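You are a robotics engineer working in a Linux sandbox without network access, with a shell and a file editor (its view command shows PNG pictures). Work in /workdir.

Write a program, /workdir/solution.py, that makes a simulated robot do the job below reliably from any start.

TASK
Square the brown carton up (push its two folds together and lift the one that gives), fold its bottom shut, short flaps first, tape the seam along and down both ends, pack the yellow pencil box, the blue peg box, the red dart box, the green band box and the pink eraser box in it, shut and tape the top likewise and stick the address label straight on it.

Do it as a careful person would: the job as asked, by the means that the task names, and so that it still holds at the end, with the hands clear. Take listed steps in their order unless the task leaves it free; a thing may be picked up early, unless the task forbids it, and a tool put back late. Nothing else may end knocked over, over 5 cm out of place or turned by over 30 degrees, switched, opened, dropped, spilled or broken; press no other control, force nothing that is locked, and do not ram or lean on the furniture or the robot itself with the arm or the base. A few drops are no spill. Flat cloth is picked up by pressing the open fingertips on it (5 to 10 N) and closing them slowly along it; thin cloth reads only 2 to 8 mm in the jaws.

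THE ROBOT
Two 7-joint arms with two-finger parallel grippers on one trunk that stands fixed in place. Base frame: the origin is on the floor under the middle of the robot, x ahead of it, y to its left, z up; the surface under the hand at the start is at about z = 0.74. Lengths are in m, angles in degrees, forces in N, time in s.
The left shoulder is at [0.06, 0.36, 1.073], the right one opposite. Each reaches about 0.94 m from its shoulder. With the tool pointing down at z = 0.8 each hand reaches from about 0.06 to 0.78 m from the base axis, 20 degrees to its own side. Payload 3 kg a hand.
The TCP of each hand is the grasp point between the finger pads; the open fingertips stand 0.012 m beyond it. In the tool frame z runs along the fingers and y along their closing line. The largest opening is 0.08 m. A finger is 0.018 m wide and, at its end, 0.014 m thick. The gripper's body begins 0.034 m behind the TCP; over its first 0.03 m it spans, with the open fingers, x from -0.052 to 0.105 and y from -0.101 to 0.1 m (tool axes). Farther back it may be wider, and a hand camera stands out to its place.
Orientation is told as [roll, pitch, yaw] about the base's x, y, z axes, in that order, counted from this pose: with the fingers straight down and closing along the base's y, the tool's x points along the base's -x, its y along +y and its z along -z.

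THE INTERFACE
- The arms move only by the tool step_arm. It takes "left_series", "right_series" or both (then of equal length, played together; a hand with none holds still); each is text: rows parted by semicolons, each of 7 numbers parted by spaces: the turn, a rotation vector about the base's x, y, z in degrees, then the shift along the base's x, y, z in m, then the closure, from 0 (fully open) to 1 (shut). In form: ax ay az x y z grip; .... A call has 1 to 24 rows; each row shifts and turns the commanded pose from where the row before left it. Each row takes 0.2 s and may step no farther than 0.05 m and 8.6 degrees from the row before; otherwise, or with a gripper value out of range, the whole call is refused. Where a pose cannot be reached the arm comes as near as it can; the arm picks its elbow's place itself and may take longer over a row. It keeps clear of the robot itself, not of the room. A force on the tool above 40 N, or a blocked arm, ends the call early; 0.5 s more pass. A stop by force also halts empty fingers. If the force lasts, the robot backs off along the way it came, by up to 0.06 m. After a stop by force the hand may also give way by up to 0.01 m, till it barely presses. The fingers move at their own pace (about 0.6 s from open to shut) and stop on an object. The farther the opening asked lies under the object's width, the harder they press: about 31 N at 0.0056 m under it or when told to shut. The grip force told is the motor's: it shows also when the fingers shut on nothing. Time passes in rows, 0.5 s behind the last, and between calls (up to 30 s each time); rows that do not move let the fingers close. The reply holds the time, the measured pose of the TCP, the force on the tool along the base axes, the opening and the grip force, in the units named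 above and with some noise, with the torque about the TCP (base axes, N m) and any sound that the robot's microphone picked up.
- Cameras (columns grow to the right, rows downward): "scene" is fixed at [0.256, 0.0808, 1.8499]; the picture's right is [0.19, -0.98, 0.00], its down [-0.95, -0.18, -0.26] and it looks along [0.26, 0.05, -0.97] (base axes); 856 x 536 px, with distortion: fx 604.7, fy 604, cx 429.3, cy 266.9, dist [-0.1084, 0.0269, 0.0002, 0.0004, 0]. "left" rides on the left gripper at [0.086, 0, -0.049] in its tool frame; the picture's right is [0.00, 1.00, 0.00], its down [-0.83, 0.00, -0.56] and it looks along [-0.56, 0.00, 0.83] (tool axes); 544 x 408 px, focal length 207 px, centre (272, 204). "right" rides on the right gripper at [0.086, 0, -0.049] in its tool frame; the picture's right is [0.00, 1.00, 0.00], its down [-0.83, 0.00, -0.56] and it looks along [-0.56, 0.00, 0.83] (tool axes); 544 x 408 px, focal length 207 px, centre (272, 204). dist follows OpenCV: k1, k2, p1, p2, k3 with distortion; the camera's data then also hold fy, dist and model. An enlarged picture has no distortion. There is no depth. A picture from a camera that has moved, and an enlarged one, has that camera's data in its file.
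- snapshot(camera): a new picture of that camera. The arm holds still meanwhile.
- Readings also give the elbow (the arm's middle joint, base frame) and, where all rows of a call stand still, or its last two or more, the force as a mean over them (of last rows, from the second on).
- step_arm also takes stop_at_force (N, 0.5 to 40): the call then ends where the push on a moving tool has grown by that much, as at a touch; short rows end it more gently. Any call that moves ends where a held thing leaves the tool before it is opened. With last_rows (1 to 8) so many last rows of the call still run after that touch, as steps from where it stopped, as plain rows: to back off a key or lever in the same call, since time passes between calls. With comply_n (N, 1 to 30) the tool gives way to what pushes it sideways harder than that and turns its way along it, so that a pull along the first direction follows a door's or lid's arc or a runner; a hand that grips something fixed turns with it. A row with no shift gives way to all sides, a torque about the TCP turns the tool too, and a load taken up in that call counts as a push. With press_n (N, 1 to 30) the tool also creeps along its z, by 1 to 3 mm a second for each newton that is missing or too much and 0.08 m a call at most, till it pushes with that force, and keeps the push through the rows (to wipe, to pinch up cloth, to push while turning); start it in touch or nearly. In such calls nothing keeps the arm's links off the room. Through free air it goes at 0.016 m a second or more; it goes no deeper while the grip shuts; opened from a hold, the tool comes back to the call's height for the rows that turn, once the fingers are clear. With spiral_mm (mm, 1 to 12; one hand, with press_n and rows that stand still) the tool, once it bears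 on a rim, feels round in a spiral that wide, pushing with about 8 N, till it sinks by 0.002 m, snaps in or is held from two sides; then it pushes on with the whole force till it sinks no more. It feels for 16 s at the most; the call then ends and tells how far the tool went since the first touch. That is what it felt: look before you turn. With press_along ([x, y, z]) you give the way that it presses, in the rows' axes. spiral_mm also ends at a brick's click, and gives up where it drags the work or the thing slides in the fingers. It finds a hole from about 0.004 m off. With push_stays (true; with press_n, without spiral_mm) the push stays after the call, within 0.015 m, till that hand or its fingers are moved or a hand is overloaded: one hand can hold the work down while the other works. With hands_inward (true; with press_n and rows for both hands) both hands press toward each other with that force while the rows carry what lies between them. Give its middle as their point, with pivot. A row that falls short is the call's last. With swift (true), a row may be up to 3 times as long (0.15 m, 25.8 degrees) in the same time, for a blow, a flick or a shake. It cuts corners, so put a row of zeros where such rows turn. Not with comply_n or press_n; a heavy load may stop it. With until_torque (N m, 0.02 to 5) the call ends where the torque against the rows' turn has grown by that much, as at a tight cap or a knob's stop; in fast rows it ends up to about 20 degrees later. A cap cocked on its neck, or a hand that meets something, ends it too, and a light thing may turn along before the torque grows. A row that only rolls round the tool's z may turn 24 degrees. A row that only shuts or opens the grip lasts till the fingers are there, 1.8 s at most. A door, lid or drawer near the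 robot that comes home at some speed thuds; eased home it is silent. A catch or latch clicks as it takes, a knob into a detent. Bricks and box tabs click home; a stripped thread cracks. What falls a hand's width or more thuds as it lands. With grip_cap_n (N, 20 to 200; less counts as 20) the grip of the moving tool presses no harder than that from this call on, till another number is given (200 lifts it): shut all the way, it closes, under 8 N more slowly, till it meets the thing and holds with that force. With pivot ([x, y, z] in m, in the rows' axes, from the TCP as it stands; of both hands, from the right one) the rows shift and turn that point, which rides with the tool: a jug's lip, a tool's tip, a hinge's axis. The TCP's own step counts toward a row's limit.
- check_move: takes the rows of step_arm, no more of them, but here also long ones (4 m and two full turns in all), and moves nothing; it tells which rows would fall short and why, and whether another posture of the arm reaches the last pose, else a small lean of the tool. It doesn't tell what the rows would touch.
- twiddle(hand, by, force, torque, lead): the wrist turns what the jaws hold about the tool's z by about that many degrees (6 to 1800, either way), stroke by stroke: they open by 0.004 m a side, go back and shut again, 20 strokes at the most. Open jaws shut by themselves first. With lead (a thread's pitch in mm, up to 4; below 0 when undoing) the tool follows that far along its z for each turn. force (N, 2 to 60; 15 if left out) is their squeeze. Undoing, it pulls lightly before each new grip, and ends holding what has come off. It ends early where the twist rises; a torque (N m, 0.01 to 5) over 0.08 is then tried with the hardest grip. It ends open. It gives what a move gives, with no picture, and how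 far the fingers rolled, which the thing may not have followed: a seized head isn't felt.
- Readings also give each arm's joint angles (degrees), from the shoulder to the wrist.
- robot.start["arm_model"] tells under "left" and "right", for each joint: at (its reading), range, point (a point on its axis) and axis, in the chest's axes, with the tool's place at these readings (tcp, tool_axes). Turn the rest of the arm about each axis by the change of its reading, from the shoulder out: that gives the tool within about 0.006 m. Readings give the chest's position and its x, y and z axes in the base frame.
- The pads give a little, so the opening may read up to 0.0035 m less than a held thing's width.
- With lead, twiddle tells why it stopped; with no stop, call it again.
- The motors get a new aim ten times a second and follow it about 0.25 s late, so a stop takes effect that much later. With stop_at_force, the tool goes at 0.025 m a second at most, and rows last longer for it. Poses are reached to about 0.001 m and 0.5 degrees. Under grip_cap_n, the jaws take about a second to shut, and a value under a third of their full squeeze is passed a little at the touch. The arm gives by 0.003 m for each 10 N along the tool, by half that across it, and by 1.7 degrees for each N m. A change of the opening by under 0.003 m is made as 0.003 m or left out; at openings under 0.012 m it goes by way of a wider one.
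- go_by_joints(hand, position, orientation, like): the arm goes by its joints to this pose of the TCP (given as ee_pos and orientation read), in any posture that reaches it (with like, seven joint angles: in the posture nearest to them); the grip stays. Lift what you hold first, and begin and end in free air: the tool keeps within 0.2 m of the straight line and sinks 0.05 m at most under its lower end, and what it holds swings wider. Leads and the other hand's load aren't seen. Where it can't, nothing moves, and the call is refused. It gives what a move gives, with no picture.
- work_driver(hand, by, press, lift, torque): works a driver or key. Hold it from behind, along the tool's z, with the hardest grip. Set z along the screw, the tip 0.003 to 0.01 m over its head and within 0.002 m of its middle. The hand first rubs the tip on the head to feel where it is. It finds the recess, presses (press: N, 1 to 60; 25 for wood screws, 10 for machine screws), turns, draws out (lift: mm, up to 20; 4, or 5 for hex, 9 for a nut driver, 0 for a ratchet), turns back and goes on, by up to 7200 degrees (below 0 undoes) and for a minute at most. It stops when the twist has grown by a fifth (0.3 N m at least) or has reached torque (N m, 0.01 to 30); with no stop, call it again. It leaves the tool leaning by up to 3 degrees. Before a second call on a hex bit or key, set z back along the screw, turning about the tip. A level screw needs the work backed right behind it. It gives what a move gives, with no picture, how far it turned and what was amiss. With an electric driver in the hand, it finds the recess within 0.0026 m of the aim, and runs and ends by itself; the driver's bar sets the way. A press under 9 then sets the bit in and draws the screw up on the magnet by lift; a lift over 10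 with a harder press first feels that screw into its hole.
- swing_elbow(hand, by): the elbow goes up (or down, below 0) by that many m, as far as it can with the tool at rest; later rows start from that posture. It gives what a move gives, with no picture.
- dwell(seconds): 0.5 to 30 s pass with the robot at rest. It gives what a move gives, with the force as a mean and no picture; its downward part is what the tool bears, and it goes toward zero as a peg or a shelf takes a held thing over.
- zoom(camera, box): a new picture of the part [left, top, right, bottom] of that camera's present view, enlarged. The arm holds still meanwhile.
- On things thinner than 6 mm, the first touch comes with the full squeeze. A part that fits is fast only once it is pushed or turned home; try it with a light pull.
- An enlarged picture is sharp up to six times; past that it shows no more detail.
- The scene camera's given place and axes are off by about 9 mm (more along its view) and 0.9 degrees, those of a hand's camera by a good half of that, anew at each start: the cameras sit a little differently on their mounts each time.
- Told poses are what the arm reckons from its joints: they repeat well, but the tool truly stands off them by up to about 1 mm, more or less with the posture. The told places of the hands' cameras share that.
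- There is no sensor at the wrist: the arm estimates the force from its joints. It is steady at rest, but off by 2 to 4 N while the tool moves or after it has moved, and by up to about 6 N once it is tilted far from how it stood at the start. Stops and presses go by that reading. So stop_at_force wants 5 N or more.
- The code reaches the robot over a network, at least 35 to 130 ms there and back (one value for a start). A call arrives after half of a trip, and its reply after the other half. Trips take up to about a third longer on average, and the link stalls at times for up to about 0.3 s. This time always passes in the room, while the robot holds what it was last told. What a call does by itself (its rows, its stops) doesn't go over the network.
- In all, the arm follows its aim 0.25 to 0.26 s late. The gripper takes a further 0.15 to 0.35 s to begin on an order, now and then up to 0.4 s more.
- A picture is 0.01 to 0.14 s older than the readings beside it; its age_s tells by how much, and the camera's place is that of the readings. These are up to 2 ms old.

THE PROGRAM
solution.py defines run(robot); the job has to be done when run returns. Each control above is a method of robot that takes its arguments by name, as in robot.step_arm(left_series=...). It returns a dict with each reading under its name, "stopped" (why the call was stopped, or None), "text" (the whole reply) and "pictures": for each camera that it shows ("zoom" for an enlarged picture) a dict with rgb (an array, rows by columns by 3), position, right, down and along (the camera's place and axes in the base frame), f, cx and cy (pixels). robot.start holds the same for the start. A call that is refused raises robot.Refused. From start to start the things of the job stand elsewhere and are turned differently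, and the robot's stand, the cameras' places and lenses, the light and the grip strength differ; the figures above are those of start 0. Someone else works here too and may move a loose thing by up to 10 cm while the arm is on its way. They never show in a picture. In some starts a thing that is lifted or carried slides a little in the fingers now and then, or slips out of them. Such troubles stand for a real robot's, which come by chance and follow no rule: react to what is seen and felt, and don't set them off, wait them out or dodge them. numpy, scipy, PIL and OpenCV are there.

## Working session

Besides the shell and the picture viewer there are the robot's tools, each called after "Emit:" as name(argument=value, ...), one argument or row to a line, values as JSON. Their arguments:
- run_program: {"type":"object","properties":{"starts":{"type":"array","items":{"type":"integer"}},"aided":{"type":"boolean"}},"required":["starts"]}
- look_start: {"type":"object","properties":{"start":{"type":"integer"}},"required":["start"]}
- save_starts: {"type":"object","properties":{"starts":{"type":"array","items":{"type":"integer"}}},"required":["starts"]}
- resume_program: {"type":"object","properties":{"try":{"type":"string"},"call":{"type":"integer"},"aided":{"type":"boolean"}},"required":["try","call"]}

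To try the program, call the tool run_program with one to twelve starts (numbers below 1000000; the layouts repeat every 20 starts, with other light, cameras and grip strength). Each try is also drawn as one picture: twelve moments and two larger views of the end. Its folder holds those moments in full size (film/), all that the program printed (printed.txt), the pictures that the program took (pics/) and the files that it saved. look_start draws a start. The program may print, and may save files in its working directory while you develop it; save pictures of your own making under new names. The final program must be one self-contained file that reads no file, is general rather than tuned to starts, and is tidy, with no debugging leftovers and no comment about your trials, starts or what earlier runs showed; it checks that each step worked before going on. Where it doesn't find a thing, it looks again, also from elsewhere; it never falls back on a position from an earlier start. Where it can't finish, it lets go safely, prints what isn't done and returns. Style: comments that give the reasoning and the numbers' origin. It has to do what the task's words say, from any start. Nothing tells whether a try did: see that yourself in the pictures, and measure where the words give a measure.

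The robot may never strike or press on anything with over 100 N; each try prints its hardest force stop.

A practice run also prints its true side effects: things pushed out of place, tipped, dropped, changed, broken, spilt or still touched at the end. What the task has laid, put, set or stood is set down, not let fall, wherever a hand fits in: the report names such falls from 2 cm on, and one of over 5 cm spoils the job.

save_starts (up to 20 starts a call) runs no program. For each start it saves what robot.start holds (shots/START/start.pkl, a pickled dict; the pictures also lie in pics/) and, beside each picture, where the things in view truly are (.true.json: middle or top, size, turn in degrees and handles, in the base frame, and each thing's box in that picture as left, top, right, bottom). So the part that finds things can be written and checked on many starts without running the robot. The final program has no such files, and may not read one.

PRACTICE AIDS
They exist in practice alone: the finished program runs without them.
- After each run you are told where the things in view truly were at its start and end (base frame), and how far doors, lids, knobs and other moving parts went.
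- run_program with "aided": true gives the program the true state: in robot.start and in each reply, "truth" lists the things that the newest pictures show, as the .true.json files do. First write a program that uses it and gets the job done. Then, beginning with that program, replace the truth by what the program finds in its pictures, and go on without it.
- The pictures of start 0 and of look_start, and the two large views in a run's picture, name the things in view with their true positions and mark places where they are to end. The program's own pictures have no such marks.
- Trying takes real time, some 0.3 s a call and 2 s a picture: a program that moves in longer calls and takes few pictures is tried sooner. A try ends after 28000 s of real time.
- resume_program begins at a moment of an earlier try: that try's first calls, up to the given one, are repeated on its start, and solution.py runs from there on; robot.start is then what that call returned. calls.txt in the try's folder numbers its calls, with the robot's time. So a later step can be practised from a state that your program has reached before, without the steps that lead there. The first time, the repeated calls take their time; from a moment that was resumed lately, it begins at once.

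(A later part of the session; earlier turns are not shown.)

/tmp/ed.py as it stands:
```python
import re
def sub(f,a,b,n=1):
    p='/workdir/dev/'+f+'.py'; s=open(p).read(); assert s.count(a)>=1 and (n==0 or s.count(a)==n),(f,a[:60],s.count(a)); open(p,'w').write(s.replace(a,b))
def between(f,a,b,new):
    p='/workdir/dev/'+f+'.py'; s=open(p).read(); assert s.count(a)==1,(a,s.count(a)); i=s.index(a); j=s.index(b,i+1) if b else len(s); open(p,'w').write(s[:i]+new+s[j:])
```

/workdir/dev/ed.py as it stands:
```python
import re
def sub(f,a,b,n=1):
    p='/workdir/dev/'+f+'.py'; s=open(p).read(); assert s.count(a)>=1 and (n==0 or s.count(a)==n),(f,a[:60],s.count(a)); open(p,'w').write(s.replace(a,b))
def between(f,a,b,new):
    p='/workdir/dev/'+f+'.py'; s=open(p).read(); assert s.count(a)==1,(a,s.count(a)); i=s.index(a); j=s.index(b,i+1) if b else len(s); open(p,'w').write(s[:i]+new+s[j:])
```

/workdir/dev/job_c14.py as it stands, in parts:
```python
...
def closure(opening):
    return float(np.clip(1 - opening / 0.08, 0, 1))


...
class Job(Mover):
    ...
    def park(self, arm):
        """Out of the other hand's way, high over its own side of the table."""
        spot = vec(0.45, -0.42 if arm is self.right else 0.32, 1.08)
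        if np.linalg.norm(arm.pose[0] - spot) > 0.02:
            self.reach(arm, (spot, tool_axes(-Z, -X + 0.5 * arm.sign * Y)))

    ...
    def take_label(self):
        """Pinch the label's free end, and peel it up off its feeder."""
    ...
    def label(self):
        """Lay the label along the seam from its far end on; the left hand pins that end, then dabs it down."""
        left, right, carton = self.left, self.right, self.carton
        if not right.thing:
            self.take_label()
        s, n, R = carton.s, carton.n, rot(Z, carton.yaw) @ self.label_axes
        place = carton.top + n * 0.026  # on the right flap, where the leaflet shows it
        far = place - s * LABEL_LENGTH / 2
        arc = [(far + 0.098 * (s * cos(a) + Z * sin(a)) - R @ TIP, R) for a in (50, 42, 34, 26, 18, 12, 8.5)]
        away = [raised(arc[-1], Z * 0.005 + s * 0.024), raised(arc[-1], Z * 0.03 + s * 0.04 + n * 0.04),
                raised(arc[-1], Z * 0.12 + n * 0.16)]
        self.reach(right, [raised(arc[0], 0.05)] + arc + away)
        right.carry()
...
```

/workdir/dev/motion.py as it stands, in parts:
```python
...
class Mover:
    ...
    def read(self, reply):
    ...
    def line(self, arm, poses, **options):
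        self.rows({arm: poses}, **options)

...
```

```bash
cd /workdir; sed -n 1,440p dev/job.py
```

```text
# ---------------------------------------------------------------- the job

TIP = vec(0, 0, 0.012)  # the fingertips, in tool axes,
TIP_EDGE = vec(0.009, 0, 0.012)  # and their edge on the camera's side
OPEN, SHUT = 0.0, 1.0
WORK_Y = 0.05  # here both arms reach all round the carton, between the tray and the gun


def closure(opening):
    return float(np.clip(1 - opening / 0.08, 0, 1))


def leaning(outward, degrees, camera):
    """Tool axes of a hand that points down, its wrist leaning toward outward."""
    return tool_axes(-outward * sin(degrees) - Z * cos(degrees), camera)


def lowest_tip(R):
    """From the TCP to the lowest corner of the shut fingertips."""
    corners = grid((-0.009, 0.009), (-0.014, 0.014), (0.012,)) @ R.T
    return corners[corners[:, 2].argmin()]


def span(width, twist):
    """The opening of the jaws, 0.018 m wide, on a box that they hold twisted by so many degrees."""
    return (width + 0.018 * np.abs(sin(twist))) / cos(twist)


def raised(pose, by):
    return (pose[0] + by * Z if np.isscalar(by) else pose[0] + by, *pose[1:])


def flap_edge(carton, side, along, degrees, radius=FLAP):
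    """Point on the outer face of a flap that is folded in by degrees, radius from its crease.

    At the flap's edge it lies up to 0.002 m deep in the card: a fingertip that presses so on
    the edge leads the flap by friction, and keeps the light carton from sliding away.
    """
    middle, way, inward, _, crease = carton.wall(side)
    if radius == FLAP:
        radius -= min(0.002, 0.0012 * cos(degrees) / max(sin(degrees), 0.01))
    return (middle + way * along + Z * crease + radius * (inward * sin(degrees) + Z * cos(degrees))
            + CARD * (Z * sin(degrees) - inward * cos(degrees)))


def tumble(before, after, clearance, steps):
    """Rigid moves (a function of a pose each) that turn the carton over, just clear of the table."""
    (c0, axes0, corners), (c1, axes1) = before, after
    moves = []
    for f in np.linspace(0, 1, steps):
        Q = Rotation.from_rotvec(turn_between(axes0, axes1) * f, degrees=True).as_matrix()
        c = c0 + (c1 - c0) * f
        c[2] = TABLE - ((corners - c0) @ Q.T)[:, 2].min() + clearance * min(1, 4 * f, 4 * (1 - f) + 0.1)
        moves.append(lambda pose, c=c, Q=Q: (c + Q @ (pose[0] - c0), Q @ pose[1], *pose[2:]))
    return moves


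class Job(Mover):
    """The steps of the job. Each looks where its things are now, acts, and checks the outcome."""

    def __init__(self, robot):
        super().__init__(robot)
        self.eyes = Eyes(robot)
        self.carton, self.others = None, ()  # as it is expected, and as it may be if a move has gone wrong
        self.carton_view = self.work_x = self.lane = self.feeder = None
        self.gun_home = self.gun_in_hand = self.handle_at_grasp = self.box_home = self.label_axes = None
        self.stock = {}  # the boxes that lie round the one to be taken, as last measured
        self.strength = 20.0  # the right hand's squeeze in N: a weak one, till it has been read

    # -------- looking

    def park(self, arm):
        """Out of the other hand's way, high over its own side of the table."""
        spot = vec(0.45, -0.42 if arm is self.right else 0.32, 1.08)
        if np.linalg.norm(arm.pose[0] - spot) > 0.02:
            self.reach(arm, (spot, tool_axes(-Z, -X + 0.5 * arm.sign * Y)))

    def view(self, arm, point, side, slant, distance, size):
        """A picture of what lies round point, from that distance, slant degrees off the vertical toward side."""
        # The fingers hide what lies over 55 degrees off the tool's axis; 25 is the middle of the rest.
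        R = leaning(side, slant - 25, side)
        self.reach(arm, (point + distance * (side * sin(slant) + Z * cos(slant)) - R @ CAMERA_PLACE, R))
        return self.eyes.look(arm, point, size)

    def views_round(self, arm, name, facing, slant, distance, size):
        """Pictures of where a thing was last seen, from one side after another, as far as the arm gets there."""
        for turn in (0, -60, 60, -120, 120, 180):
            with suppress(NoWay):
                yield self.view(arm, self.seen[name], -heading(facing + turn * arm.sign), slant, distance, size)

    def search(self, arm, name, find, size, distance, facing=0):
        """Measure a thing from near by where it was last seen; if it is not there, look from farther off first."""
        def from_afar():
            with suppress(NoWay):
                self.park(arm)
                yield self.eyes.look(arm)
            for slant, turn in ((40, 0), (20, 0), (45, 30)):
                yield from self.views_round(arm, name, facing + turn, slant, distance + 0.12, 1)

        def from_near(count):
            for found in filter(None, map(find, islice(self.views_round(arm, name, facing, 20, distance, size), count))):
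                moved, self.seen[name] = np.linalg.norm((found[0] - self.seen[name])[:2]), found[0]
                if moved < size / 5:
                    return found

        if found := from_near(1):
            return found
        for rough in filter(None, map(find, from_afar())):
            if enlarged := find(self.eyes.look(arm, rough[0], size)):
                self.seen[name] = enlarged[0]
                return from_near(4) or enlarged
        raise Failed(f"the {name} is not to be seen")

    def keep(self, carton, *others):
        self.carton, self.others = carton, others
        corners = carton.corners()
        self.blocks["carton"] = (corners.min(0), corners.max(0))
        return carton

    def see_carton(self, arm, side=None, slant=25):
        """Measure the carton. A fit counts near where it was expected, or where it shows from two sides."""
        expected = self.carton
        if expected.skew > 80:
            point, side, slant, distance, size = expected.centre, -X, 20, 0.3, 0.55
        elif expected.stance != STANDING:  # its open end tells the most
            point, side, slant, distance, size = expected.centre + expected.u * 0.05, -X, 45, 0.32, 0.55
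        else:
            point, distance, size = vec(expected.x, expected.y, expected.corners()[:, 2].max() - 0.04), 0.25, 0.44
            side = arm.sign * expected.n if side is None else side
        earlier = [expected]
        for turn, more in ((0, 0), (35 * arm.sign, 0.04), (-35 * arm.sign, 0.08), (0, 0.12)):
            try:
                self.carton_view = self.view(arm, point, rot(Z, turn) @ side, slant, distance + more, size + 3 * more)
            except NoWay:
                continue
            found, fit = self.eyes.carton(self.carton_view, [*earlier, *self.others])
            if fit > SURE and any(found.is_near(carton, 0.03, 10) for carton in (*earlier, *self.others)) or \
                    fit > LIKELY and any(found.is_near(carton, 0.012, 4) for carton in earlier):
                return self.keep(found)
            if fit > LIKELY:
                earlier.append(found)
        raise Failed(f"no {expected.stance} carton is to be seen")

    def survey(self):
        """Four pictures with each hand, well turned against each other, tell how the cameras sit and where things lie."""
        views = []
        for arm in (self.right, self.left):
            out = -arm.sign * Y
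            for spot, lean, by, camera in ((vec(0.40, 0, 1.10) + out * 0.12, X, 12, -X),
                                           (vec(0.50, 0, 1.02) + out * 0.14, out, 12, out - 0.5 * X),
                                           (vec(0.46, 0, 1.04) + out * 0.10, out, 10, -out - 0.5 * X)):
                self.reach(arm, (spot, leaning(lean, by, camera)))
                views.append(self.eyes.look(arm))
            self.park(arm)
            views.append(self.eyes.look(arm))
        self.keep(self.eyes.calibrate(views))
        self.wall, self.leaflet, tray = self.eyes.bounds(views)
        if not len(tray):
            raise Failed("the stock tray is not to be seen")
        for name in BOXES:
            found = self.eyes.box(views[-1], name) or self.eyes.box(views[-2], name)
            self.seen[name] = found[0] if found else tray.mean(0)
        right_side = {}
        for name, find in (("tape gun", self.eyes.gun), ("address label", self.eyes.label)):
            self.seen[name] = self.right.pose[0] * vec(1, 1, 0) + Z * TABLE
            right_side[name] = next(filter(None, map(find, views[:4])), None) or self.search(self.right, name, find, 0.5, 0.3)
            self.seen[name] = right_side[name][0]
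        self.park(self.right)
        label, ahead = right_side["address label"]
        self.feeder = (label + ahead * FEEDER_SETBACK, ahead)
        # The flat carton is 0.34 m wide, and the gun's roll stands out 0.095 m from its handle.
        low, high = self.seen["tape gun"][1] + 0.095 + 0.17, tray[:, 1].min() - 0.015 - 0.17
        self.work_x = float(np.clip(self.carton.x, 0.47, 0.52))
        self.lane = max((low + high) / 2 + 0.005, min(high - 0.035, WORK_Y))

    # -------- squaring

    def align_flat(self):
        """Slide the flat carton square before the robot, with room for a finger at each fold."""
        arm = self.left
        goal = Carton(self.work_x, self.lane, 0, 88, FLAT)
        for _ in range(8):
            carton = self.see_carton(arm)
            if carton.is_near(goal, 0.012, 4):
                return carton
            # Two fingertips 0.004 m deep (10 N) hold it better than the table does. They stand in line
            # with the creases, where it is equally thick under both.
            z, R = TABLE + 0.012 + TIP[2] - 0.004, rot(Z, wrap(carton.yaw, 180)) @ tool_axes(-Z, -Y)
            turn = float(np.clip(carton.yaw, -60, 60))
            start, end = (vec(carton.x, carton.y, z), R, OPEN), (vec(goal.x, goal.y, z), rot(Z, -turn) @ R, OPEN)
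            self.reach(arm, [raised(start, 0.08), start, end])
            self.line(arm, raised(start, 0.014))
            self.line(arm, start, step=0.006)
            self.show("drag", arm)  # DEV
            self.line(arm, [end, end], step=0.015, turn=5)
            self.show("dragged", arm)  # DEV
            self.shift(arm, Z * 0.08)
            self.keep(goal.but(yaw=carton.yaw - turn))
        raise Failed("the flat carton does not slide into place")

    def square(self):
        if self.carton.skew > 45:
            self.open_tube(self.align_flat())
            self.park(self.right)
            if self.see_carton(self.left).skew > 45:
                raise Failed("the carton has sprung back")

    def open_tube(self, flat):
        """Push the folds together, lift the left one, and press the tube on past square.

        The creases spring back by about 55 degrees, so it is taken to their end, 135 degrees.
        """
        e = -flat.s
        joint = vec(*(flat.centre - e * (LONG - SHORT) / 2)[:2], TABLE)  # the crease that stays on the table

        def folds(opened, rise, push, lift=0.002, slide=0.0):
            out, foot = CARD * max(sin(rise), sin(opened - rise)) - push, joint + e * slide
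            # The push opens the tube only if it bears close to the seam between the layers.
            left = foot + e * (LONG * cos(rise) + out) + Z * (LONG * sin(rise) + 0.0041 + lift)
            right = foot - e * (SHORT * cos(opened - rise) + out) + Z * (SHORT * sin(opened - rise) - 0.0028 + lift)
            # The hands lean out so far that their cameras stay clear of the upper walls.
            Rl, Rr = leaning(e, max(10, min(rise, opened / 2) - 15), -e), leaning(-e, np.clip(rise - 15, 0, 56), e)
            return {self.left: (left - Rl @ TIP_EDGE, Rl, 0.3), self.right: (right - Rr @ TIP_EDGE, Rr, 0.3)}

        def through(*states, step=0.015):
            self.rows({arm: [state[arm] for state in states] for arm in self.arms}, step=step)

        diamond = [folds(a, a / 2, 0) for a in np.linspace(32, 143, 26)[1:]]
        # As the tube springs back it is led over onto its short wall, and to the left, away from the gun.
        # The slide comes early, while the spring still holds it between the fingers.
        back = [folds(135 - 42 * f, 68 + 10 * f, 0, slide=0.09 * min(1, 1.6 * f)) for f in np.linspace(0, 1, 9)]
        for arm in self.arms:
            self.reach(arm, [state[arm] for state in [folds(2, 0, -0.008, 0.08), folds(2, 0, 0, 0)] + diamond[::6] + back[::4]])
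        self.keep(Carton(*(joint + e * 0.045)[:2], flat.yaw, 18, LYING), Carton(*(joint + e * 0.07)[:2], flat.yaw, 36, LYING),
                  flat, flat.but(skew=0), flat.but(skew=64))
        through(folds(2, 0, -0.008, 0.012), step=0.04)
        through(folds(2, 0, -0.008, 0.004), step=0.008)
        through(folds(2, 0, -0.008, 0), step=0.002)  # the fingertips all but touch the table
        through(folds(2, 0, 0.01, 0), step=0.006)  # the arms give: about 24 N
        self.show("push")  # DEV
        through(folds(10, 8, 0.01, 0), step=0.01)
        through(folds(16, 14, 0.002, 0), folds(24, 16, 0.001), folds(32, 18, 0), step=0.01)
        self.show("32")  # DEV
        try:
            through(*diamond)
        except Failed as failure:  # a fold that rides up a finger can jam there; backing off frees it
            print("!! diamond", failure)  # DEV
            apart = [np.linalg.norm(state[self.left][0] - self.left.pose[0]) for state in diamond]
            through(*diamond[np.argmin(apart):])
        self.show("143")  # DEV
        through(*back)
        self.show("back")  # DEV
        self.shift(self.right, -e * 0.035, step=0.004)
        self.shift(self.left, e * 0.035, step=0.006)
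        self.rows({arm: raised(arm.pose, Z * 0.14 * (arm is self.right) - arm.sign * e * 0.05) for arm in self.arms})

    def prop_up(self):
        """A tube that has been jolted sags under its own weight. A light push on its upper fold rights it."""
        arm, carton = self.left, self.carton
        e, R = -carton.m, leaning(-carton.m, 10, carton.m)
        foot = carton.centre + carton.s * LONG / 2 + e * SHORT / 2
        arc = [(foot + e * (LONG * cos(a) + CARD) + Z * (LONG * sin(a) - 0.01) - R @ TIP_EDGE, R, 0.3)
               for a in np.linspace(90 - carton.skew, 84, 6)]
        arc = [raised(arc[0], e * 0.02 + Z * 0.05), raised(arc[0], e * 0.015)] + arc + [raised(arc[-1], e * 0.03 + Z * 0.02)]
        self.reach(arm, arc)
        self.keep(Carton(*(foot - e * 0.06)[:2], carton.yaw, 18, LYING), carton)
        self.line(arm, arc[1:], step=0.008)
        self.see_carton(arm)

    def stand_up(self, y=WORK_Y):
        """Pinch the right flap of the carton's open end, and stand it at the place of work with that end on top."""
        if self.carton.stance == LYING and self.carton.skew > 26:
            self.prop_up()
        arm, carton = self.left, self.carton
        goal = carton.but(x=self.work_x, y=y, yaw=carton.skew / 2 - 3, stance=STANDING)
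        if carton.is_near(goal, 0.025, 12):
            return
        # Lying on a long wall, it has a short flap on the right, which is to become the far one.
        on_long_wall, u = carton.stance == FLAT, carton.u
        middle, _, inward, length, crease = carton.wall(0 if on_long_wall else 2)
        down, axes = (-carton.m, goal.axes * vec(-1, -1, 1)) if on_long_wall else (carton.s, goal.axes)
        # The fingers slant down by 35 degrees, so that the wrist can make the whole quarter turn.
        R = tool_axes(down * sin(35) - u * cos(35), -down * cos(35) - u * sin(35))
        pinch = (middle - inward * CARD / 2 + u * (crease + FLAP - 0.008) - down * (length / 2 - 0.055), R)
        lift = 0 if carton.stance == STANDING else 0.008
        way = [move(pinch) for move in tumble((carton.centre, carton.axes, carton.corners()), (goal.centre, axes), lift, 16)]
        self.reach(arm, [raised(pinch, u * 0.06 + Z * 0.06), raised(pinch, u * 0.04)] + way[::3])
        self.line(arm, [(*raised(pinch, u * 0.04), closure(0.036)), pinch], step=0.02)
        self.jaws(arm, 0)
        self.show("pinch", arm)  # DEV
        if arm.width < 0.001:
            raise Failed("the fingers have missed the flap")
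        self.keep(goal, carton)
        self.line(arm, way[1:], step=0.03)
        self.show("stood", arm)  # DEV
        self.jaws(arm, 0.03)
        self.shift(arm, Z * 0.06)
        if not self.see_carton(arm).is_near(goal, 0.025, 12):
            raise Failed("the carton does not stand where it should")

    # -------- folding

    def fold_short_flap(self, side):
        """Lead a short flap in by its edge, to 115 degrees: it springs back to about 55."""
        arm, carton = self.left, self.carton
        start, inward, R = carton.flaps[0, side], carton.wall(side)[2], tool_axes(-Z, -carton.n)

        def at(a):
            if a <= 90:
                return flap_edge(carton, side, -0.015, a) - inward * 0.004 - R @ TIP, R, SHUT
            # Past level the tip's rear edge bears on the flap's face.
            return flap_edge(carton, side, -0.015, a, FLAP - 0.018) + inward * 0.014 - R @ TIP, R, SHUT

        self.reach(arm, [raised(at(start), 0.04), at(start), at(115)])
        self.keep(carton.folded(side, 55))
        self.line(arm, raised(at(start), 0.012))
        self.line(arm, [at(start)] + [at(a) for a in (8, 16, 28, 40, 52, 65, 78, 90, 100, 108, 115) if a > start + 4], step=0.012)
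        self.show("short", arm)  # DEV
        # Back along the arc: lifted straight, the tip would drag the carton.
        self.line(arm, [at(a) for a in (100, 90, 75, 60, 45)] + [raised(at(45), 0.045)], step=0.02)

    def fold_right_flap(self):
        """The long flaps jam on short ones that stand up, so the left hand holds those down meanwhile."""
        left, right, carton = self.left, self.right, self.carton
        n = carton.n
        hold = (carton.centre - n * 0.033 + Z * (SHORT_CREASE + 0.0135), leaning(-n, 5, -n), closure(0.07))
        R = leaning(n, 38, n)

        def at(a):
            if a <= 90 - 38:
                return flap_edge(carton, 2, -0.07, a) - R @ TIP, R, SHUT
            return flap_edge(carton, 2, -0.07, a, FLAP - 0.009 - 0.0012 * cos(a) / sin(a)) - R @ TIP_EDGE, R, SHUT

        self.reach(left, [raised(hold, 0.08), hold, raised(hold, 0.1), raised(hold, Z * 0.12 - n * 0.08)])
        self.line(left, raised(hold, 0.05))
        self.line(left, hold, step=0.01)
        self.show("held", left)  # DEV
        self.jaws(right, 0)
        self.reach(right, [raised(at(0), Z * 0.04 + n * 0.03), at(0), at(36)])
        self.keep(carton.folded(2, 45).folded([0, 1], 85), carton.folded(2, 45))
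        self.line(right, raised(at(0), 0.012))
        self.line(right, [at(a) for a in (0, 8, 16, 26, 36)], step=0.01)
        self.show("36")  # DEV
        self.line(left, [raised(hold, 0.1), raised(hold, Z * 0.12 - n * 0.08)])
        self.line(right, [at(a) for a in (48, 60, 75, 90)], step=0.012)
        self.show("90", right)  # DEV
        self.wait(2)  # the crease sets a little while it is held
        self.line(right, [at(a) for a in (75, 60, 48, 38)] + [raised(at(38), Z * 0.04 + n * 0.02)], step=0.02)
        self.shift(right, n * 0.15 + Z * 0.08)

    def fold_left_flap(self):
        arm, carton = self.left, self.carton
        R = leaning(carton.s, 12, carton.s)

        def at(a):
            return flap_edge(carton, 3, 0.08, a) - carton.n * 0.004 - R @ TIP_EDGE, R, SHUT

        self.reach(arm, [raised(at(0), 0.05), at(0), at(90)])
        self.keep(carton.folded(3, 45))
        self.line(arm, raised(at(0), 0.012))
        self.line(arm, [at(a) for a in (0, 8, 16, 28, 40, 52, 65, 78, 90)], step=0.012)
        self.show("90", arm)  # DEV
        self.wait(2)
        self.line(arm, [at(a) for a in (75, 60, 48, 38)] + [raised(at(38), 0.02)], step=0.02)
        self.shift(arm, Z * 0.05)

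    def fold_shut(self):
        """Short flaps first. Each must stay at least so far in that the next can be folded over it."""
        for side, least, fold in ((1, 45, lambda: self.fold_short_flap(1)), (0, 45, lambda: self.fold_short_flap(0)),
                                  (2, 30, self.fold_right_flap), (3, 30, self.fold_left_flap)):
            if self.carton.flaps[0, side] < least:
                fold()
                if self.see_carton(self.left).flaps[0, side] < least:
                    raise Failed("a flap does not stay folded")

    def hold_shut(self):
        """Press both long flaps down at the near end; the left hand stays there."""
        arm, carton = self.left, self.carton
        R = leaning(carton.s, 12, carton.s)
        hold = carton.top + carton.s * 0.08 - R @ TIP_EDGE
        # A fingertip on the face of each flap, so that their sideways pushes cancel.
        self.reach(arm, [(hold + Z * 0.1, R), (hold, R), (hold + Z * 0.06 - carton.n * 0.08, R)])
        self.line(arm, [(hold + Z * 0.1, R, closure(0.064)), (hold + Z * 0.06, R)])
        self.line(arm, (hold - Z * 0.005, R), step=0.006)
        self.show("shut", arm)  # DEV

    # -------- taping

    def off_feeder(self, pose):
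        """How far the hand's body keeps from the label feeder, seen from above."""
        middle, ahead = self.feeder
        body = pose[0] + grid((-0.022, 0.022), np.linspace(-0.102, 0.102, 21), (-0.034,)) @ pose[1].T - middle
        outside = np.abs(body @ np.c_[ahead, np.cross(Z, ahead)]) - FEEDER_WIDTH / 2
        return outside.max(1).min()

    def holding(self, roller, axes):
        """The right hand's pose that puts the gun's roller there; the axes have x toward its tail, y toward its roll."""
        R = axes @ self.gun_in_hand[1].T
        return roller - R @ self.gun_in_hand[0], R

    def tipped(self, roller, axes):
        """The hand's poses while the lying gun is tipped up about its nose, and then lifted.

        Held level, its weight (4 N, 0.065 m from the fingers) swings it round in a grip of under
        23 N. So it is tipped till its lever is short enough for the grip that this hand has.
        """
        nose = roller + axes @ vec(-0.012, 0, GUN_MIDDLE - TABLE)
        turns = [rot(axes[:, 1], a) for a in np.linspace(0, np.degrees(np.arccos(np.clip(self.strength / 25, 0.7, 1))), 5)]
        poses = [self.holding(nose + Q @ (roller - nose), Q @ axes) for Q in turns]
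        return poses + [raised(poses[-1], 0.15)]

    def find_gun(self):
        """Find the gun. One that has fallen and stands on its roll is first tipped back toward its plate."""
        arm = self.right
        for _ in range(4):
            grip, ahead, out = self.search(arm, "tape gun", self.eyes.gun, 0.45, 0.27)
            if out[2] > cos(52):  # tilted any farther, the hand would meet the table
                return grip, ahead, out
            hub, facing = grip + GUN_RED[1].mean(0) @ (ahead, np.cross(out, ahead), out), unit(out * vec(1, 1, 0))
            # The push rises as the tipping gun does; a level one would only slide it.
            R = leaning(facing, 28, np.cross(Z, facing) * np.sign(facing[1]))
            push = [(hub + facing * along + Z * up - R @ TIP, R, SHUT)
                    for along, up in ((0.04, 0.1), (0.035, 0.012), (-0.055, 0.055), (-0.045, 0.13))]
            self.reach(arm, push)
            self.jaws(arm, 0)
            self.line(arm, push[1:], step=0.008)
            self.show("tipped", arm)  # DEV
            self.seen["tape gun"] = grip - facing * 0.05
        raise Failed("the tape gun does not lie down")

    def take_gun(self):
        arm = self.right
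        self.gun_in_hand = GUN_IN_HAND
        for _ in range(4):
            grip, ahead, out = self.find_gun()
            aside = np.cross(out, ahead)
            lying = (grip - ahead * GUN_GRIP[0] - aside * GUN_GRIP[1], tool_axes(-out, -ahead))
            pose = self.holding(*lying)
```

```bash
cd /workdir; sed -n 440,790p dev/job.py
```

```text
            pose = self.holding(*lying)
            self.reach(arm, [raised(pose, out * 0.08)] + self.tipped(*lying))
            self.line(arm, [(*arm.pose, closure(0.056)), raised(pose, out * 0.04)], step=0.02)
            handle = grip + out * GUN_HANDLE / 2 + np.outer(np.linspace(-0.08, 0.01, 20), ahead)
            if self.eyes.share(self.eyes.look(arm), handle, GUN_TINT) < 0.85:  # it has been moved meanwhile
                print("!! gun moved")  # DEV
                self.shift(arm, Z * 0.06)
                continue
            shift = next((d for d in np.arange(0, 0.04, 0.005) if self.off_feeder(raised(pose, aside * d)) > 0.006), 0.04)
            if not shift or out[2] < 1:
                break
            # The hand's body would land on the label feeder: draw the gun aside by the top of its handle.
            print("   gun shift", shift)  # DEV
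            self.line(arm, raised(pose, 0.02), step=0.01)
            self.jaws(arm, 0)
            self.shift(arm, aside * shift, step=0.01)
            self.jaws(arm, 0.056)
            self.shift(arm, Z * 0.06)
            self.seen["tape gun"] = grip + aside * shift
        else:
            raise Failed("the hand finds no room at the tape gun")
        self.line(arm, pose, step=0.008)
        self.jaws(arm, 0)
        self.show(f"gun {arm.squeeze}", arm)  # DEV
        self.handle_at_grasp = self.eyes.handle(self.eyes.look(arm))
        if abs(arm.width - GUN_HANDLE) > 0.004 or self.handle_at_grasp is None:
            raise Failed("the fingers have missed the tape gun's handle")
        self.gun_home, self.strength = self.gun_home or lying, arm.squeeze
        arm.carry("tape gun", [(*(GUN_IN_HAND[0] + GUN_IN_HAND[1] @ vec(-a, b, 0)), r) for a, b, r in GUN_BALLS])
        self.line(arm, self.tipped(*lying)[1:], step=0.015, turn=4)

    def sight_gun(self):
        """See how the gun has moved in the fingers since they shut on it; tell whether it can be used so."""
        handle = self.eyes.handle(self.eyes.look(self.right))
        if handle is None:
            return False
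        moved = np.nan_to_num(handle - self.handle_at_grasp)
        print("   in hand", f3(moved * (1e3, 1e3, 1)))  # DEV
        along, across, turn = moved * (np.abs(moved) > (0.005, 0.002, 1.3))  # less is the picture's own error
        roller, axes = GUN_IN_HAND
        self.gun_in_hand = (axes @ vec(along, 0, across) + rot(Y, turn) @ roller, rot(Y, turn) @ axes)
        return math.hypot(along, across) < 0.015 and abs(turn) < 8

    def put_back(self, arm):
        """Lay the gun or a box back where it lay when it was lifted."""
        is_gun = arm.thing == "tape gun"
        way = self.tipped(*self.gun_home)[::-1] if is_gun else [raised(self.box_home, 0.12), self.box_home]
        self.reach(arm, way + [raised(way[-1], 0.09)])
        self.line(arm, way[1:], step=0.015, turn=4)
        self.show("laid", arm)  # DEV
        self.seen[arm.thing], self.gun_home = arm.pose[0], None
        arm.carry()
        self.jaws(arm, arm.width + 0.034)
        self.shift(arm, Z * 0.09)

    def tape(self):
        """Roll one strip up the far end, along the seam and down the near end, and cut it there."""
        left, right = self.left, self.right
        if self.gun_home:  # it has slipped: if it leans on something now, it is first laid back in its place
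            self.park(left)
            if self.find_gun()[2][2] < 1:
                self.take_gun()
                self.put_back(right)
        self.hold_shut()
        ajar = self.carton.folded([2, 3], 45)
        self.keep(ajar.folded([0, 1, 2, 3], 90), ajar)
        carton = self.see_carton(right, unit(ajar.n - 0.6 * ajar.s), 45)
        self.keep(carton, carton.but(flaps=ajar.flaps))
        if carton.flaps[0].min() < 80 or self.eyes.gapes(self.carton_view, carton):
            raise Failed("a flap has slipped past the finger that holds it down")
        top, s, n = carton.top, carton.s, carton.n
        longer = 0.0  # by so much the gun is felt to stand farther out of the fingers than it is seen to

        def gun(slope, along, up):
            """The roller's axis along and up from the top's middle; slope 90 is upright, 0 level, handle to the robot."""
            tail = s * cos(slope) + Z * sin(slope)
            return self.holding(top + s * along + Z * up - n * 0.001 + tail * longer, tool_axes(-n, tail))

        def roll(*states, step=0.008):
            """Tell whether tape was heard to come off the roll, as it does about every 0.03 m."""
            self.sounds.clear()
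            self.line(right, [gun(*state) for state in states], step=step, turn=5)
            self.wait()
            heard = list(self.sounds); self.show(f3(np.array(states[-1]) * (1, 1e3, 1e3)) + f' M {right.moment @ n:.2f}', right); self.sounds = heard  # DEV
            return "rip" in self.sounds

        # The legs end just above half the wall's height, where those of the two strips would meet.
        leg = -0.039
        self.take_gun()
        self.reach(right, [gun(86, -0.126, 0.1), gun(86, -0.126, leg), gun(100, -0.1035, 0.013), gun(100, 0, 0.013)])
        if not self.sight_gun():
            raise Failed("the tape gun has shifted in the fingers")
        for wanted in (5.5, 7):
            roll((86, -0.126, leg), step=0.03)
            free_force, free_moment = right.force, right.moment
            # The tape takes hold from about 4 N on. Over the gun's length the moment tells that more
            # surely than the force does; gun, wrist and carton give by 0.002 m for each newton.
            for along in np.arange(-0.108, -0.095, 0.003):
                if roll((86, along, leg), step=0.004) or (right.moment - free_moment) @ n > -GUN_GRIP[0] * wanted:
                    break
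            # That moment pries weak jaws apart, and they bear 4 N only while they are pried on.
            deeper = min(along + np.interp(self.strength, (23, 29), (0.011, 0.002)), -0.09)
            if roll((86, along + 0.002, leg), (86, deeper, -0.004), step=0.006):
                break
            roll((86, -0.126, -0.004))
        else:
            raise Failed("the tape does not take hold on the far end")
        # Round each edge without bearing on it, or the roller would hang there.
        roll((88, -0.113, 0.004), (96, -0.11, 0.015), (100, -0.1035, 0.018), (100, -0.088, 0.018), (100, -0.088, 0.013))
        for _ in range(4):  # upright, the gun gives by only 0.0003 m for each newton
            push = ((right.force - free_force) @ Z + (right.measured[0] - right.pose[0]) @ Z / 0.0003) / 2
            if 5 < push < 11:
                break
            longer += np.clip(0.0003 * (push - 8), -0.002, 0.003)
            roll((100, -0.088, 0.013))
        if not roll((100, 0, 0.013)):
            raise Failed("the gun lays no tape on the seam")
        # Half a strip keeps the flaps down, so the left hand can change to the taped half.
        R = tool_axes(0.31 * s + 0.42 * n - 0.85 * Z, -s - n)
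        hold = (top - s * 0.07 - n * 0.025 - Z * 0.005 - lowest_tip(R), R)
        ahead = right.follow(right.joints, [right.pose, gun(55, 0.06, 0.012), gun(22, 0.112, leg), gun(50, 0.116, leg)])
        self.line(left, [raised(left.pose, Z * 0.03 + s * 0.02), (*raised(left.pose, Z * 0.06 + s * 0.02 - n * 0.08), SHUT)])
        self.reach(left, [raised(hold, Z * 0.06 - n * 0.13), raised(hold, 0.035), hold], ahead[6::3])
        roll((72, 0.03, 0.013), (55, 0.06, 0.012))
        self.line(left, raised(hold, 0.035))
        self.line(left, hold, step=0.01)
        self.sight_gun()
        roll((40, 0.08, 0.012), (25, 0.1, 0.013))
        roll((22, 0.111, 0.011), (22, 0.118, 0.003), (22, 0.118, -0.012))
        roll((22, 0.112, -0.014), step=0.004)
        end = leg + 0.003  # the gun sags a little when it is held level
        roll((22, 0.112, end))
        # Tipped forward by 46 degrees or more, the gun meets the wall with its blade first.
        roll((22, 0.118, end), (48, 0.117, end))
        for slope, along in ((48, 0.115), (50, 0.114), (52, 0.113), (54, 0.112), (56, 0.111)):
            if "snap" in self.sounds:
                break
            roll((slope, along, end))
        roll((50, 0.14, end), (60, 0.14, 0.07), step=0.02)
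        self.line(left, [raised(hold, 0.04), raised(hold, Z * 0.07 - n * 0.14)])
        self.line(right, raised(gun(80, 0.1, 0.1), n * 0.1))
        self.put_back(right)
        self.check_tape()

    def check_tape(self):
        """The flaps must stay down, and the strip must show all along the seam and on both ends."""
        arm = self.left
        carton = self.see_carton(arm)
        top, s, n = carton.top, carton.s, carton.n
        seam = top + np.outer(np.linspace(-0.092, 0.092, 12), s)
        covered = self.eyes.taped(self.carton_view, seam, n)
        for end, name, turns in ((s, "near", (-45, -60, -27)), (-s, "far", (50, 60, 40))):
            leg = top + end * (LONG / 2 + CARD) - np.outer((0.012, 0.02, 0.028), Z)
            for turn in turns:
                with suppress(NoWay):
                    view = self.view(arm, top + end * 0.09, rot(Z, turn) @ end, 45, 0.2, 0.3)
                    covered |= self.eyes.taped(view, seam, n)  # where it glares from one side, it shows from another
                    if self.eyes.taped(view, leg, n).all():
                        break
            else:
                raise Failed(f"no tape shows on the {name} end")
        if carton.flaps[0].min() < 80 or not covered.all():
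            raise Failed("the tape does not cover the whole seam")

    # -------- turning over and packing

    def lay_down(self):
        """Both hands tip the carton onto its far wall, which brings its open end toward the robot."""
        carton = self.carton
        if carton.stance == LYING:
            return
        s, n = carton.s, carton.n
        goal = Carton(self.work_x + 0.04, WORK_Y - 0.01, 0, 0, LYING, carton.flaps[::-1])
        moves = tumble((carton.centre, carton.axes, carton.corners()),
                       (goal.centre, goal.axes * vec(-1, 1, -1)), 0.02, 13)

        def grasp(arm, push):
            # Fingertips hold on a wall only when they point at it nearly level.
            R = rot(n, 32) @ tool_axes(-arm.sign * n * cos(8) - Z * sin(8), Z)
            # So high up and so near the end that rises, the hand's body passes over the gun and the boxes.
            side = carton.centre + s * 0.055 + Z * 0.018 + arm.sign * n * (SHORT / 2 + CARD - push)
            return side - R @ TIP_EDGE, R, 0.3

        for arm in self.arms:
            self.reach(arm, [raised(grasp(arm, -0.04), 0.1)] + [move(grasp(arm, 0)) for move in moves[::4]]
                       + [raised(moves[-1](grasp(arm, -0.04)), 0.1)])
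        self.keep(goal, carton)
        self.rows({arm: grasp(arm, -0.025) for arm in self.arms})
        self.rows({arm: grasp(arm, 0.007) for arm in self.arms}, step=0.008)
        self.show("press")  # DEV
        self.rows({arm: [move(grasp(arm, 0.007)) for move in moves[1:]] for arm in self.arms}, step=0.02)
        self.show("turned")  # DEV
        self.rows({arm: moves[-1](grasp(arm, -0.025)) for arm in self.arms}, step=0.01)
        self.rows({arm: raised(moves[-1](grasp(arm, -0.04)), 0.1) for arm in self.arms})
        self.park(self.right)
        if self.see_carton(self.left).stance != LYING:
            raise Failed("the carton has not tipped over")
        # Farther out, the hand that folds the top's far flap would come near the leaflet.
        self.work_x = float(np.clip(self.leaflet - 0.22, 0.44, self.work_x))

    def in_the_way(self, pose, opening):
        """Another box on which a finger would land, or None. Over its lowest 0.02 m a finger is up to 0.016 m thick."""
        across = opening / 2 + vec(0, 0.008, 0.016)
        fingers = pose[0] + grid((-0.009, 0, 0.009), np.r_[across, -across], (TIP[2],)) @ pose[1].T
        for middle, along, size in self.stock.values():
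            if (np.abs((fingers - middle) @ np.c_[along, np.cross(Z, along), Z]) < np.array(size) / 2 + 0.003).all(1).any():
                return middle, along, size

    def reach_box(self, middle, along, size):
        """Go over a box for the plainest grasp that keeps off wall and carton: (pose, opening, width, twist, shift).

        Beside them the hand must be twisted against the box, or take it near its end; at full
        stretch it must lean.
        """
        options = []
        for quarter in range(4):
            way, width = rot(Z, 90 * quarter) @ along, size[1 - quarter % 2]
            for twist, shift, lean in grid((0, 12, -12, 24, -24, 36, -36), (0, 0.02, -0.02), (0, 20)):
                if span(width, twist) < 0.068 and abs(shift) < size[0] / 3.5:
                    camera, opening = rot(Z, twist) @ way, min(span(width, twist) + 0.018, 0.08)
                    R = leaning(-camera if camera[0] > 0 else camera, lean, camera)
                    # The fingertips stay over the tray's rim, or they would drag the tray as they shut.
                    z = max(middle[2] + size[2] / 2 - 0.006, TRAY_RIM + 0.0015 - lowest_tip(R)[2])
                    pose = (vec(*middle[:2], z) + way * shift, R)
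                    cost = abs(twist) / 30 + abs(shift) * 15 + lean / 40 + 0.3 * (quarter % 2) + 0.1 * camera @ (X - Y)
                    options.append((cost + bool(self.in_the_way(pose, opening)), pose, opening, width, twist, shift))
        for _, pose, *rest in sorted(options, key=lambda option: option[0]):
            hand, radii = pose[0] + LINK_BALLS[-1][:, :3] @ pose[1].T, LINK_BALLS[-1][:, 3]
            off_carton = np.linalg.norm(np.clip(hand, *self.blocks["carton"]) - hand, axis=1)
            way = [raised(pose, 0.08), pose, raised(pose, 0.2)]
            if (np.minimum(self.wall - hand[:, 1], off_carton) - radii).min() > 0.006 and \
                    self.choose(self.left, way)[1].max(initial=0) > 0.2:
                with suppress(NoWay):
                    self.reach(self.left, way)
                    return pose, *rest
        if middle[1] - self.carton.y < 0.2:  # a box that has slipped may lie close by the carton
            self.see_carton(self.left)
            self.stand_up(WORK_Y - 0.11)
        raise Failed("the box lies where the hand cannot take it")

    def draw_apart(self, box, other):
        """Make room for a finger: press the shut fingertips on a box and slide it away from the other."""
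        arm, (middle, _, size) = self.left, box
        R = arm.pose[1]
        top = (middle + Z * size[2] / 2 - lowest_tip(R) * Z, R, SHUT)
        self.line(arm, [raised(top, 0.03)] * 3 + [raised(top, 0.003)], step=0.01)
        # The arm gives by 0.0003 m a newton, and 5 N hold the box better than the tray does.
        for _ in range(6):
            self.shift(arm, -Z * 0.0015)
            if arm.measured[0][2] - arm.pose[0][2] > 0.0015:
                break
        self.show("pressed", arm)  # DEV
        self.shift(arm, R @ Y * np.sign((middle - other[0]) @ R @ Y) * 0.026, step=0.006)
        self.show("drawn", arm)  # DEV
        self.shift(arm, Z * 0.06)

    def take_box(self, name):
        """Grip and lift a box; tell its width, and how the hand was twisted and shifted against it."""
        arm, self.stock = self.left, {}

        def look():
            view = self.eyes.look(arm)
            self.stock.update({other: box for other in list(BOXES)[list(BOXES).index(name) + 1:]
                               if (box := self.eyes.box(view, other))})
            return view

        self.line(arm, (*arm.pose, OPEN))
        box = self.search(arm, name, lambda view: self.eyes.box(view, name), 0.25, 0.22, 70)
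        look()
        for attempt in range(7):  # a last look from just above it tells whether it has been moved meanwhile
            pose, opening, width, twist, shift = self.reach_box(*box)
            print("  ", twist, shift, f3(pose[1][:, 2], 2), f"{opening:.3f}")  # DEV
            self.line(arm, (*raised(pose, 0.04), closure(opening)))
            planned, box = box, self.eyes.box(look(), name)
            if box is None:
                raise Failed(f"the {name} has been moved")
            pose = raised(pose, (box[0] - planned[0]) * vec(1, 1, 0))
            if np.linalg.norm(box[0] - planned[0]) > 0.008 or abs(wrap(bearing(box[1]) - bearing(planned[1]), 180)) > 10:
                self.shift(arm, Z * 0.05)
            elif other := self.in_the_way(pose, opening):
                self.draw_apart(*((box, other) if attempt < 3 else (other, box)))  # the tray's rim may stop the first
            else:
                break
        else:
            raise Failed(f"the fingers find no room at the {name}")
        self.line(arm, pose, step=0.008)
        self.jaws(arm, 0)
        self.show(name, arm)  # DEV
        if arm.width < width - 0.006:
            raise Failed(f"the fingers have missed the {name}")
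        arm.carry(name, [(x - shift, 0, 0.01, 0.028) for x in (-0.03, 0, 0.03)])
        self.box_home = pose
        self.shift(arm, Z * 0.2, step=0.03)
        return width, twist, shift

    def pack(self, name):
        if not self.eyes.inside(self.carton_view, self.carton, name):
            self.put_in(name)
        self.stand_up()

    def put_in(self, name):
        """The hand is wider than the carton, so each box is let go as deep in it as the fingers go."""
        arm, carton = self.left, self.carton
        width, twist, shift = self.take_box(name)

        def drop():
            # A twisted box mostly turns straight in the jaws; their opening (the pads give by 0.0016 m) tells how far.
            twists = np.linspace(0, twist, 7)
            camera = rot(Z, np.interp(arm.width + 0.0016, span(width, twists), twists)) @ -carton.n
            # The hand stands upright, with its body 0.004 m over the flaps, however it leant to take the box.
            return carton.centre + carton.s * BOXES[name][2] - carton.n * shift + Z * (RIM - 0.03), tool_axes(-Z, camera)

        self.reach(arm, [raised(drop(), 0.09), drop()])
        self.eyes.look(arm)  # DEV
        self.line(arm, [raised(drop(), 0.07), drop()], step=0.015)
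        arm.carry()
        self.jaws(arm, arm.width + 0.008)
        self.show("let go", arm)  # DEV
        self.shift(arm, Z * 0.08)
        self.seen[name], carton = carton.centre, self.see_carton(arm)
        if not self.eyes.inside(self.carton_view, carton, name):
            raise Failed(f"the {name} is not in the carton")

    # -------- the label

    def take_label(self):
        """Pinch the label's free end, and peel it up off its feeder."""
        arm = self.right
        self.park(self.left)
        self.line(arm, (*arm.pose, closure(0.04)))
        middle, ahead = self.search(arm, "address label", self.eyes.label, 0.25, 0.22)
        # The fingers slant down by 40 degrees or more, else the hand would meet the table. Close to the
        # shoulder they must slant more, and come from the side.
        for pitch, side in ((40, 15), (46, 25), (52, 35)):
            R = tool_axes(ahead * cos(pitch) - Z * sin(pitch), np.cross(Z, ahead)) @ rot(Y, side)
            pinch = (middle - ahead * (LABEL_LENGTH / 2 - 0.014) + Z * 0.001 - R @ TIP, R)
            peeled = raised(pinch, Z * 0.14 + ahead * 0.028)
            way = [raised(pinch, -R @ Z * 0.04), pinch, peeled]
            if self.choose(arm, way)[1].max(initial=0) > 0.45:
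                break
        print("  ", pitch, side)  # DEV
        self.reach(arm, way)
        self.line(arm, pinch, step=0.012)
        self.jaws(arm, 0)
        self.show("label", arm)  # DEV
        self.line(arm, peeled, step=0.01)
        self.eyes.look(arm)  # DEV
        arm.carry("address label", [(0, 0, z, 0.04) for z in (0.04, 0.08)])
        self.label_axes = rot(Z, -bearing(ahead)) @ R

    def label(self):
```

```bash
cd /workdir; python3 - <<'E'
exec(open('/workdir/dev/ed.py').read())
sub('job','''        arm = self.right
        self.park(self.left)
        self.line(arm, (*arm.pose, closure(0.04)))''','''        arm = self.right
        self.line(arm, (*arm.pose, closure(0.04)))''')
sub('job','''        if not right.thing:
            self.take_label()''','''        self.park(left)
        if not right.thing:
            self.take_label()''')
E
STATE=111_start130:14 dev/mk.sh </dev/null; cat dev/mk.sh; cat dev/run.py; cat dev/state.py
```

```text
#!/bin/bash
# development build: stdin may override things (LAST, def setup(job) -> index of first step); STATE=run:step resumes from a saved state
cd /workdir; { cat dev/core.py dev/motion.py dev/things.py dev/vision.py dev/devlib.py dev/stub.py dev/job.py; echo; echo 'Eyes=TrueEyes; LAST=99; TRIES=5
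def setup(j): return 0'
if [ -n "$STATE" ]; then python3 dev/state.py $STATE; fi
cat -; cat <<'F'
def run(robot):
    j=Job(robot); j.eyes.job=j; k=setup(j)
    for i,(name,step) in enumerate(j.steps()):
        if i<k or i>LAST: continue
        j.now=name; t=robot.dwell(seconds=.5)['time']; print('##',i,name,f"t={t:.0f}")
        if not globals().get('DRY'): pickle.dump(dump_state(j,t),open(f'state{i}.pkl','wb'))
        if not j.carry_out(name,step,TRIES): print('ABORT'); return
F
} > solution.py


def run(robot):
    job = Job(robot)
    steps = job.steps()
    for i, (name, step) in enumerate(steps):
        if not job.carry_out(name, step):
            print("Not done:", "; ".join(name for name, _ in steps[i:]))
            return
    print("Done: the carton is packed, taped and labelled.")
import sys,pickle,glob,re
run,step=sys.argv[1].split(':'); d=glob.glob(f'/workdir/runs/{run}')[0]; b=open(f'{d}/state{step}.pkl','rb').read(); t=pickle.loads(b)['t']
c=min((l.split() for l in open(d+'/calls.txt') if 'dwell' in l),key=lambda l:abs(float(l[1])-t))
print(f'def setup(j): load_state(j,pickle.loads({b!r})); return {step}'); print('resume',run,'call',c[0],file=sys.stderr)resume 111_start130 call 395
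```

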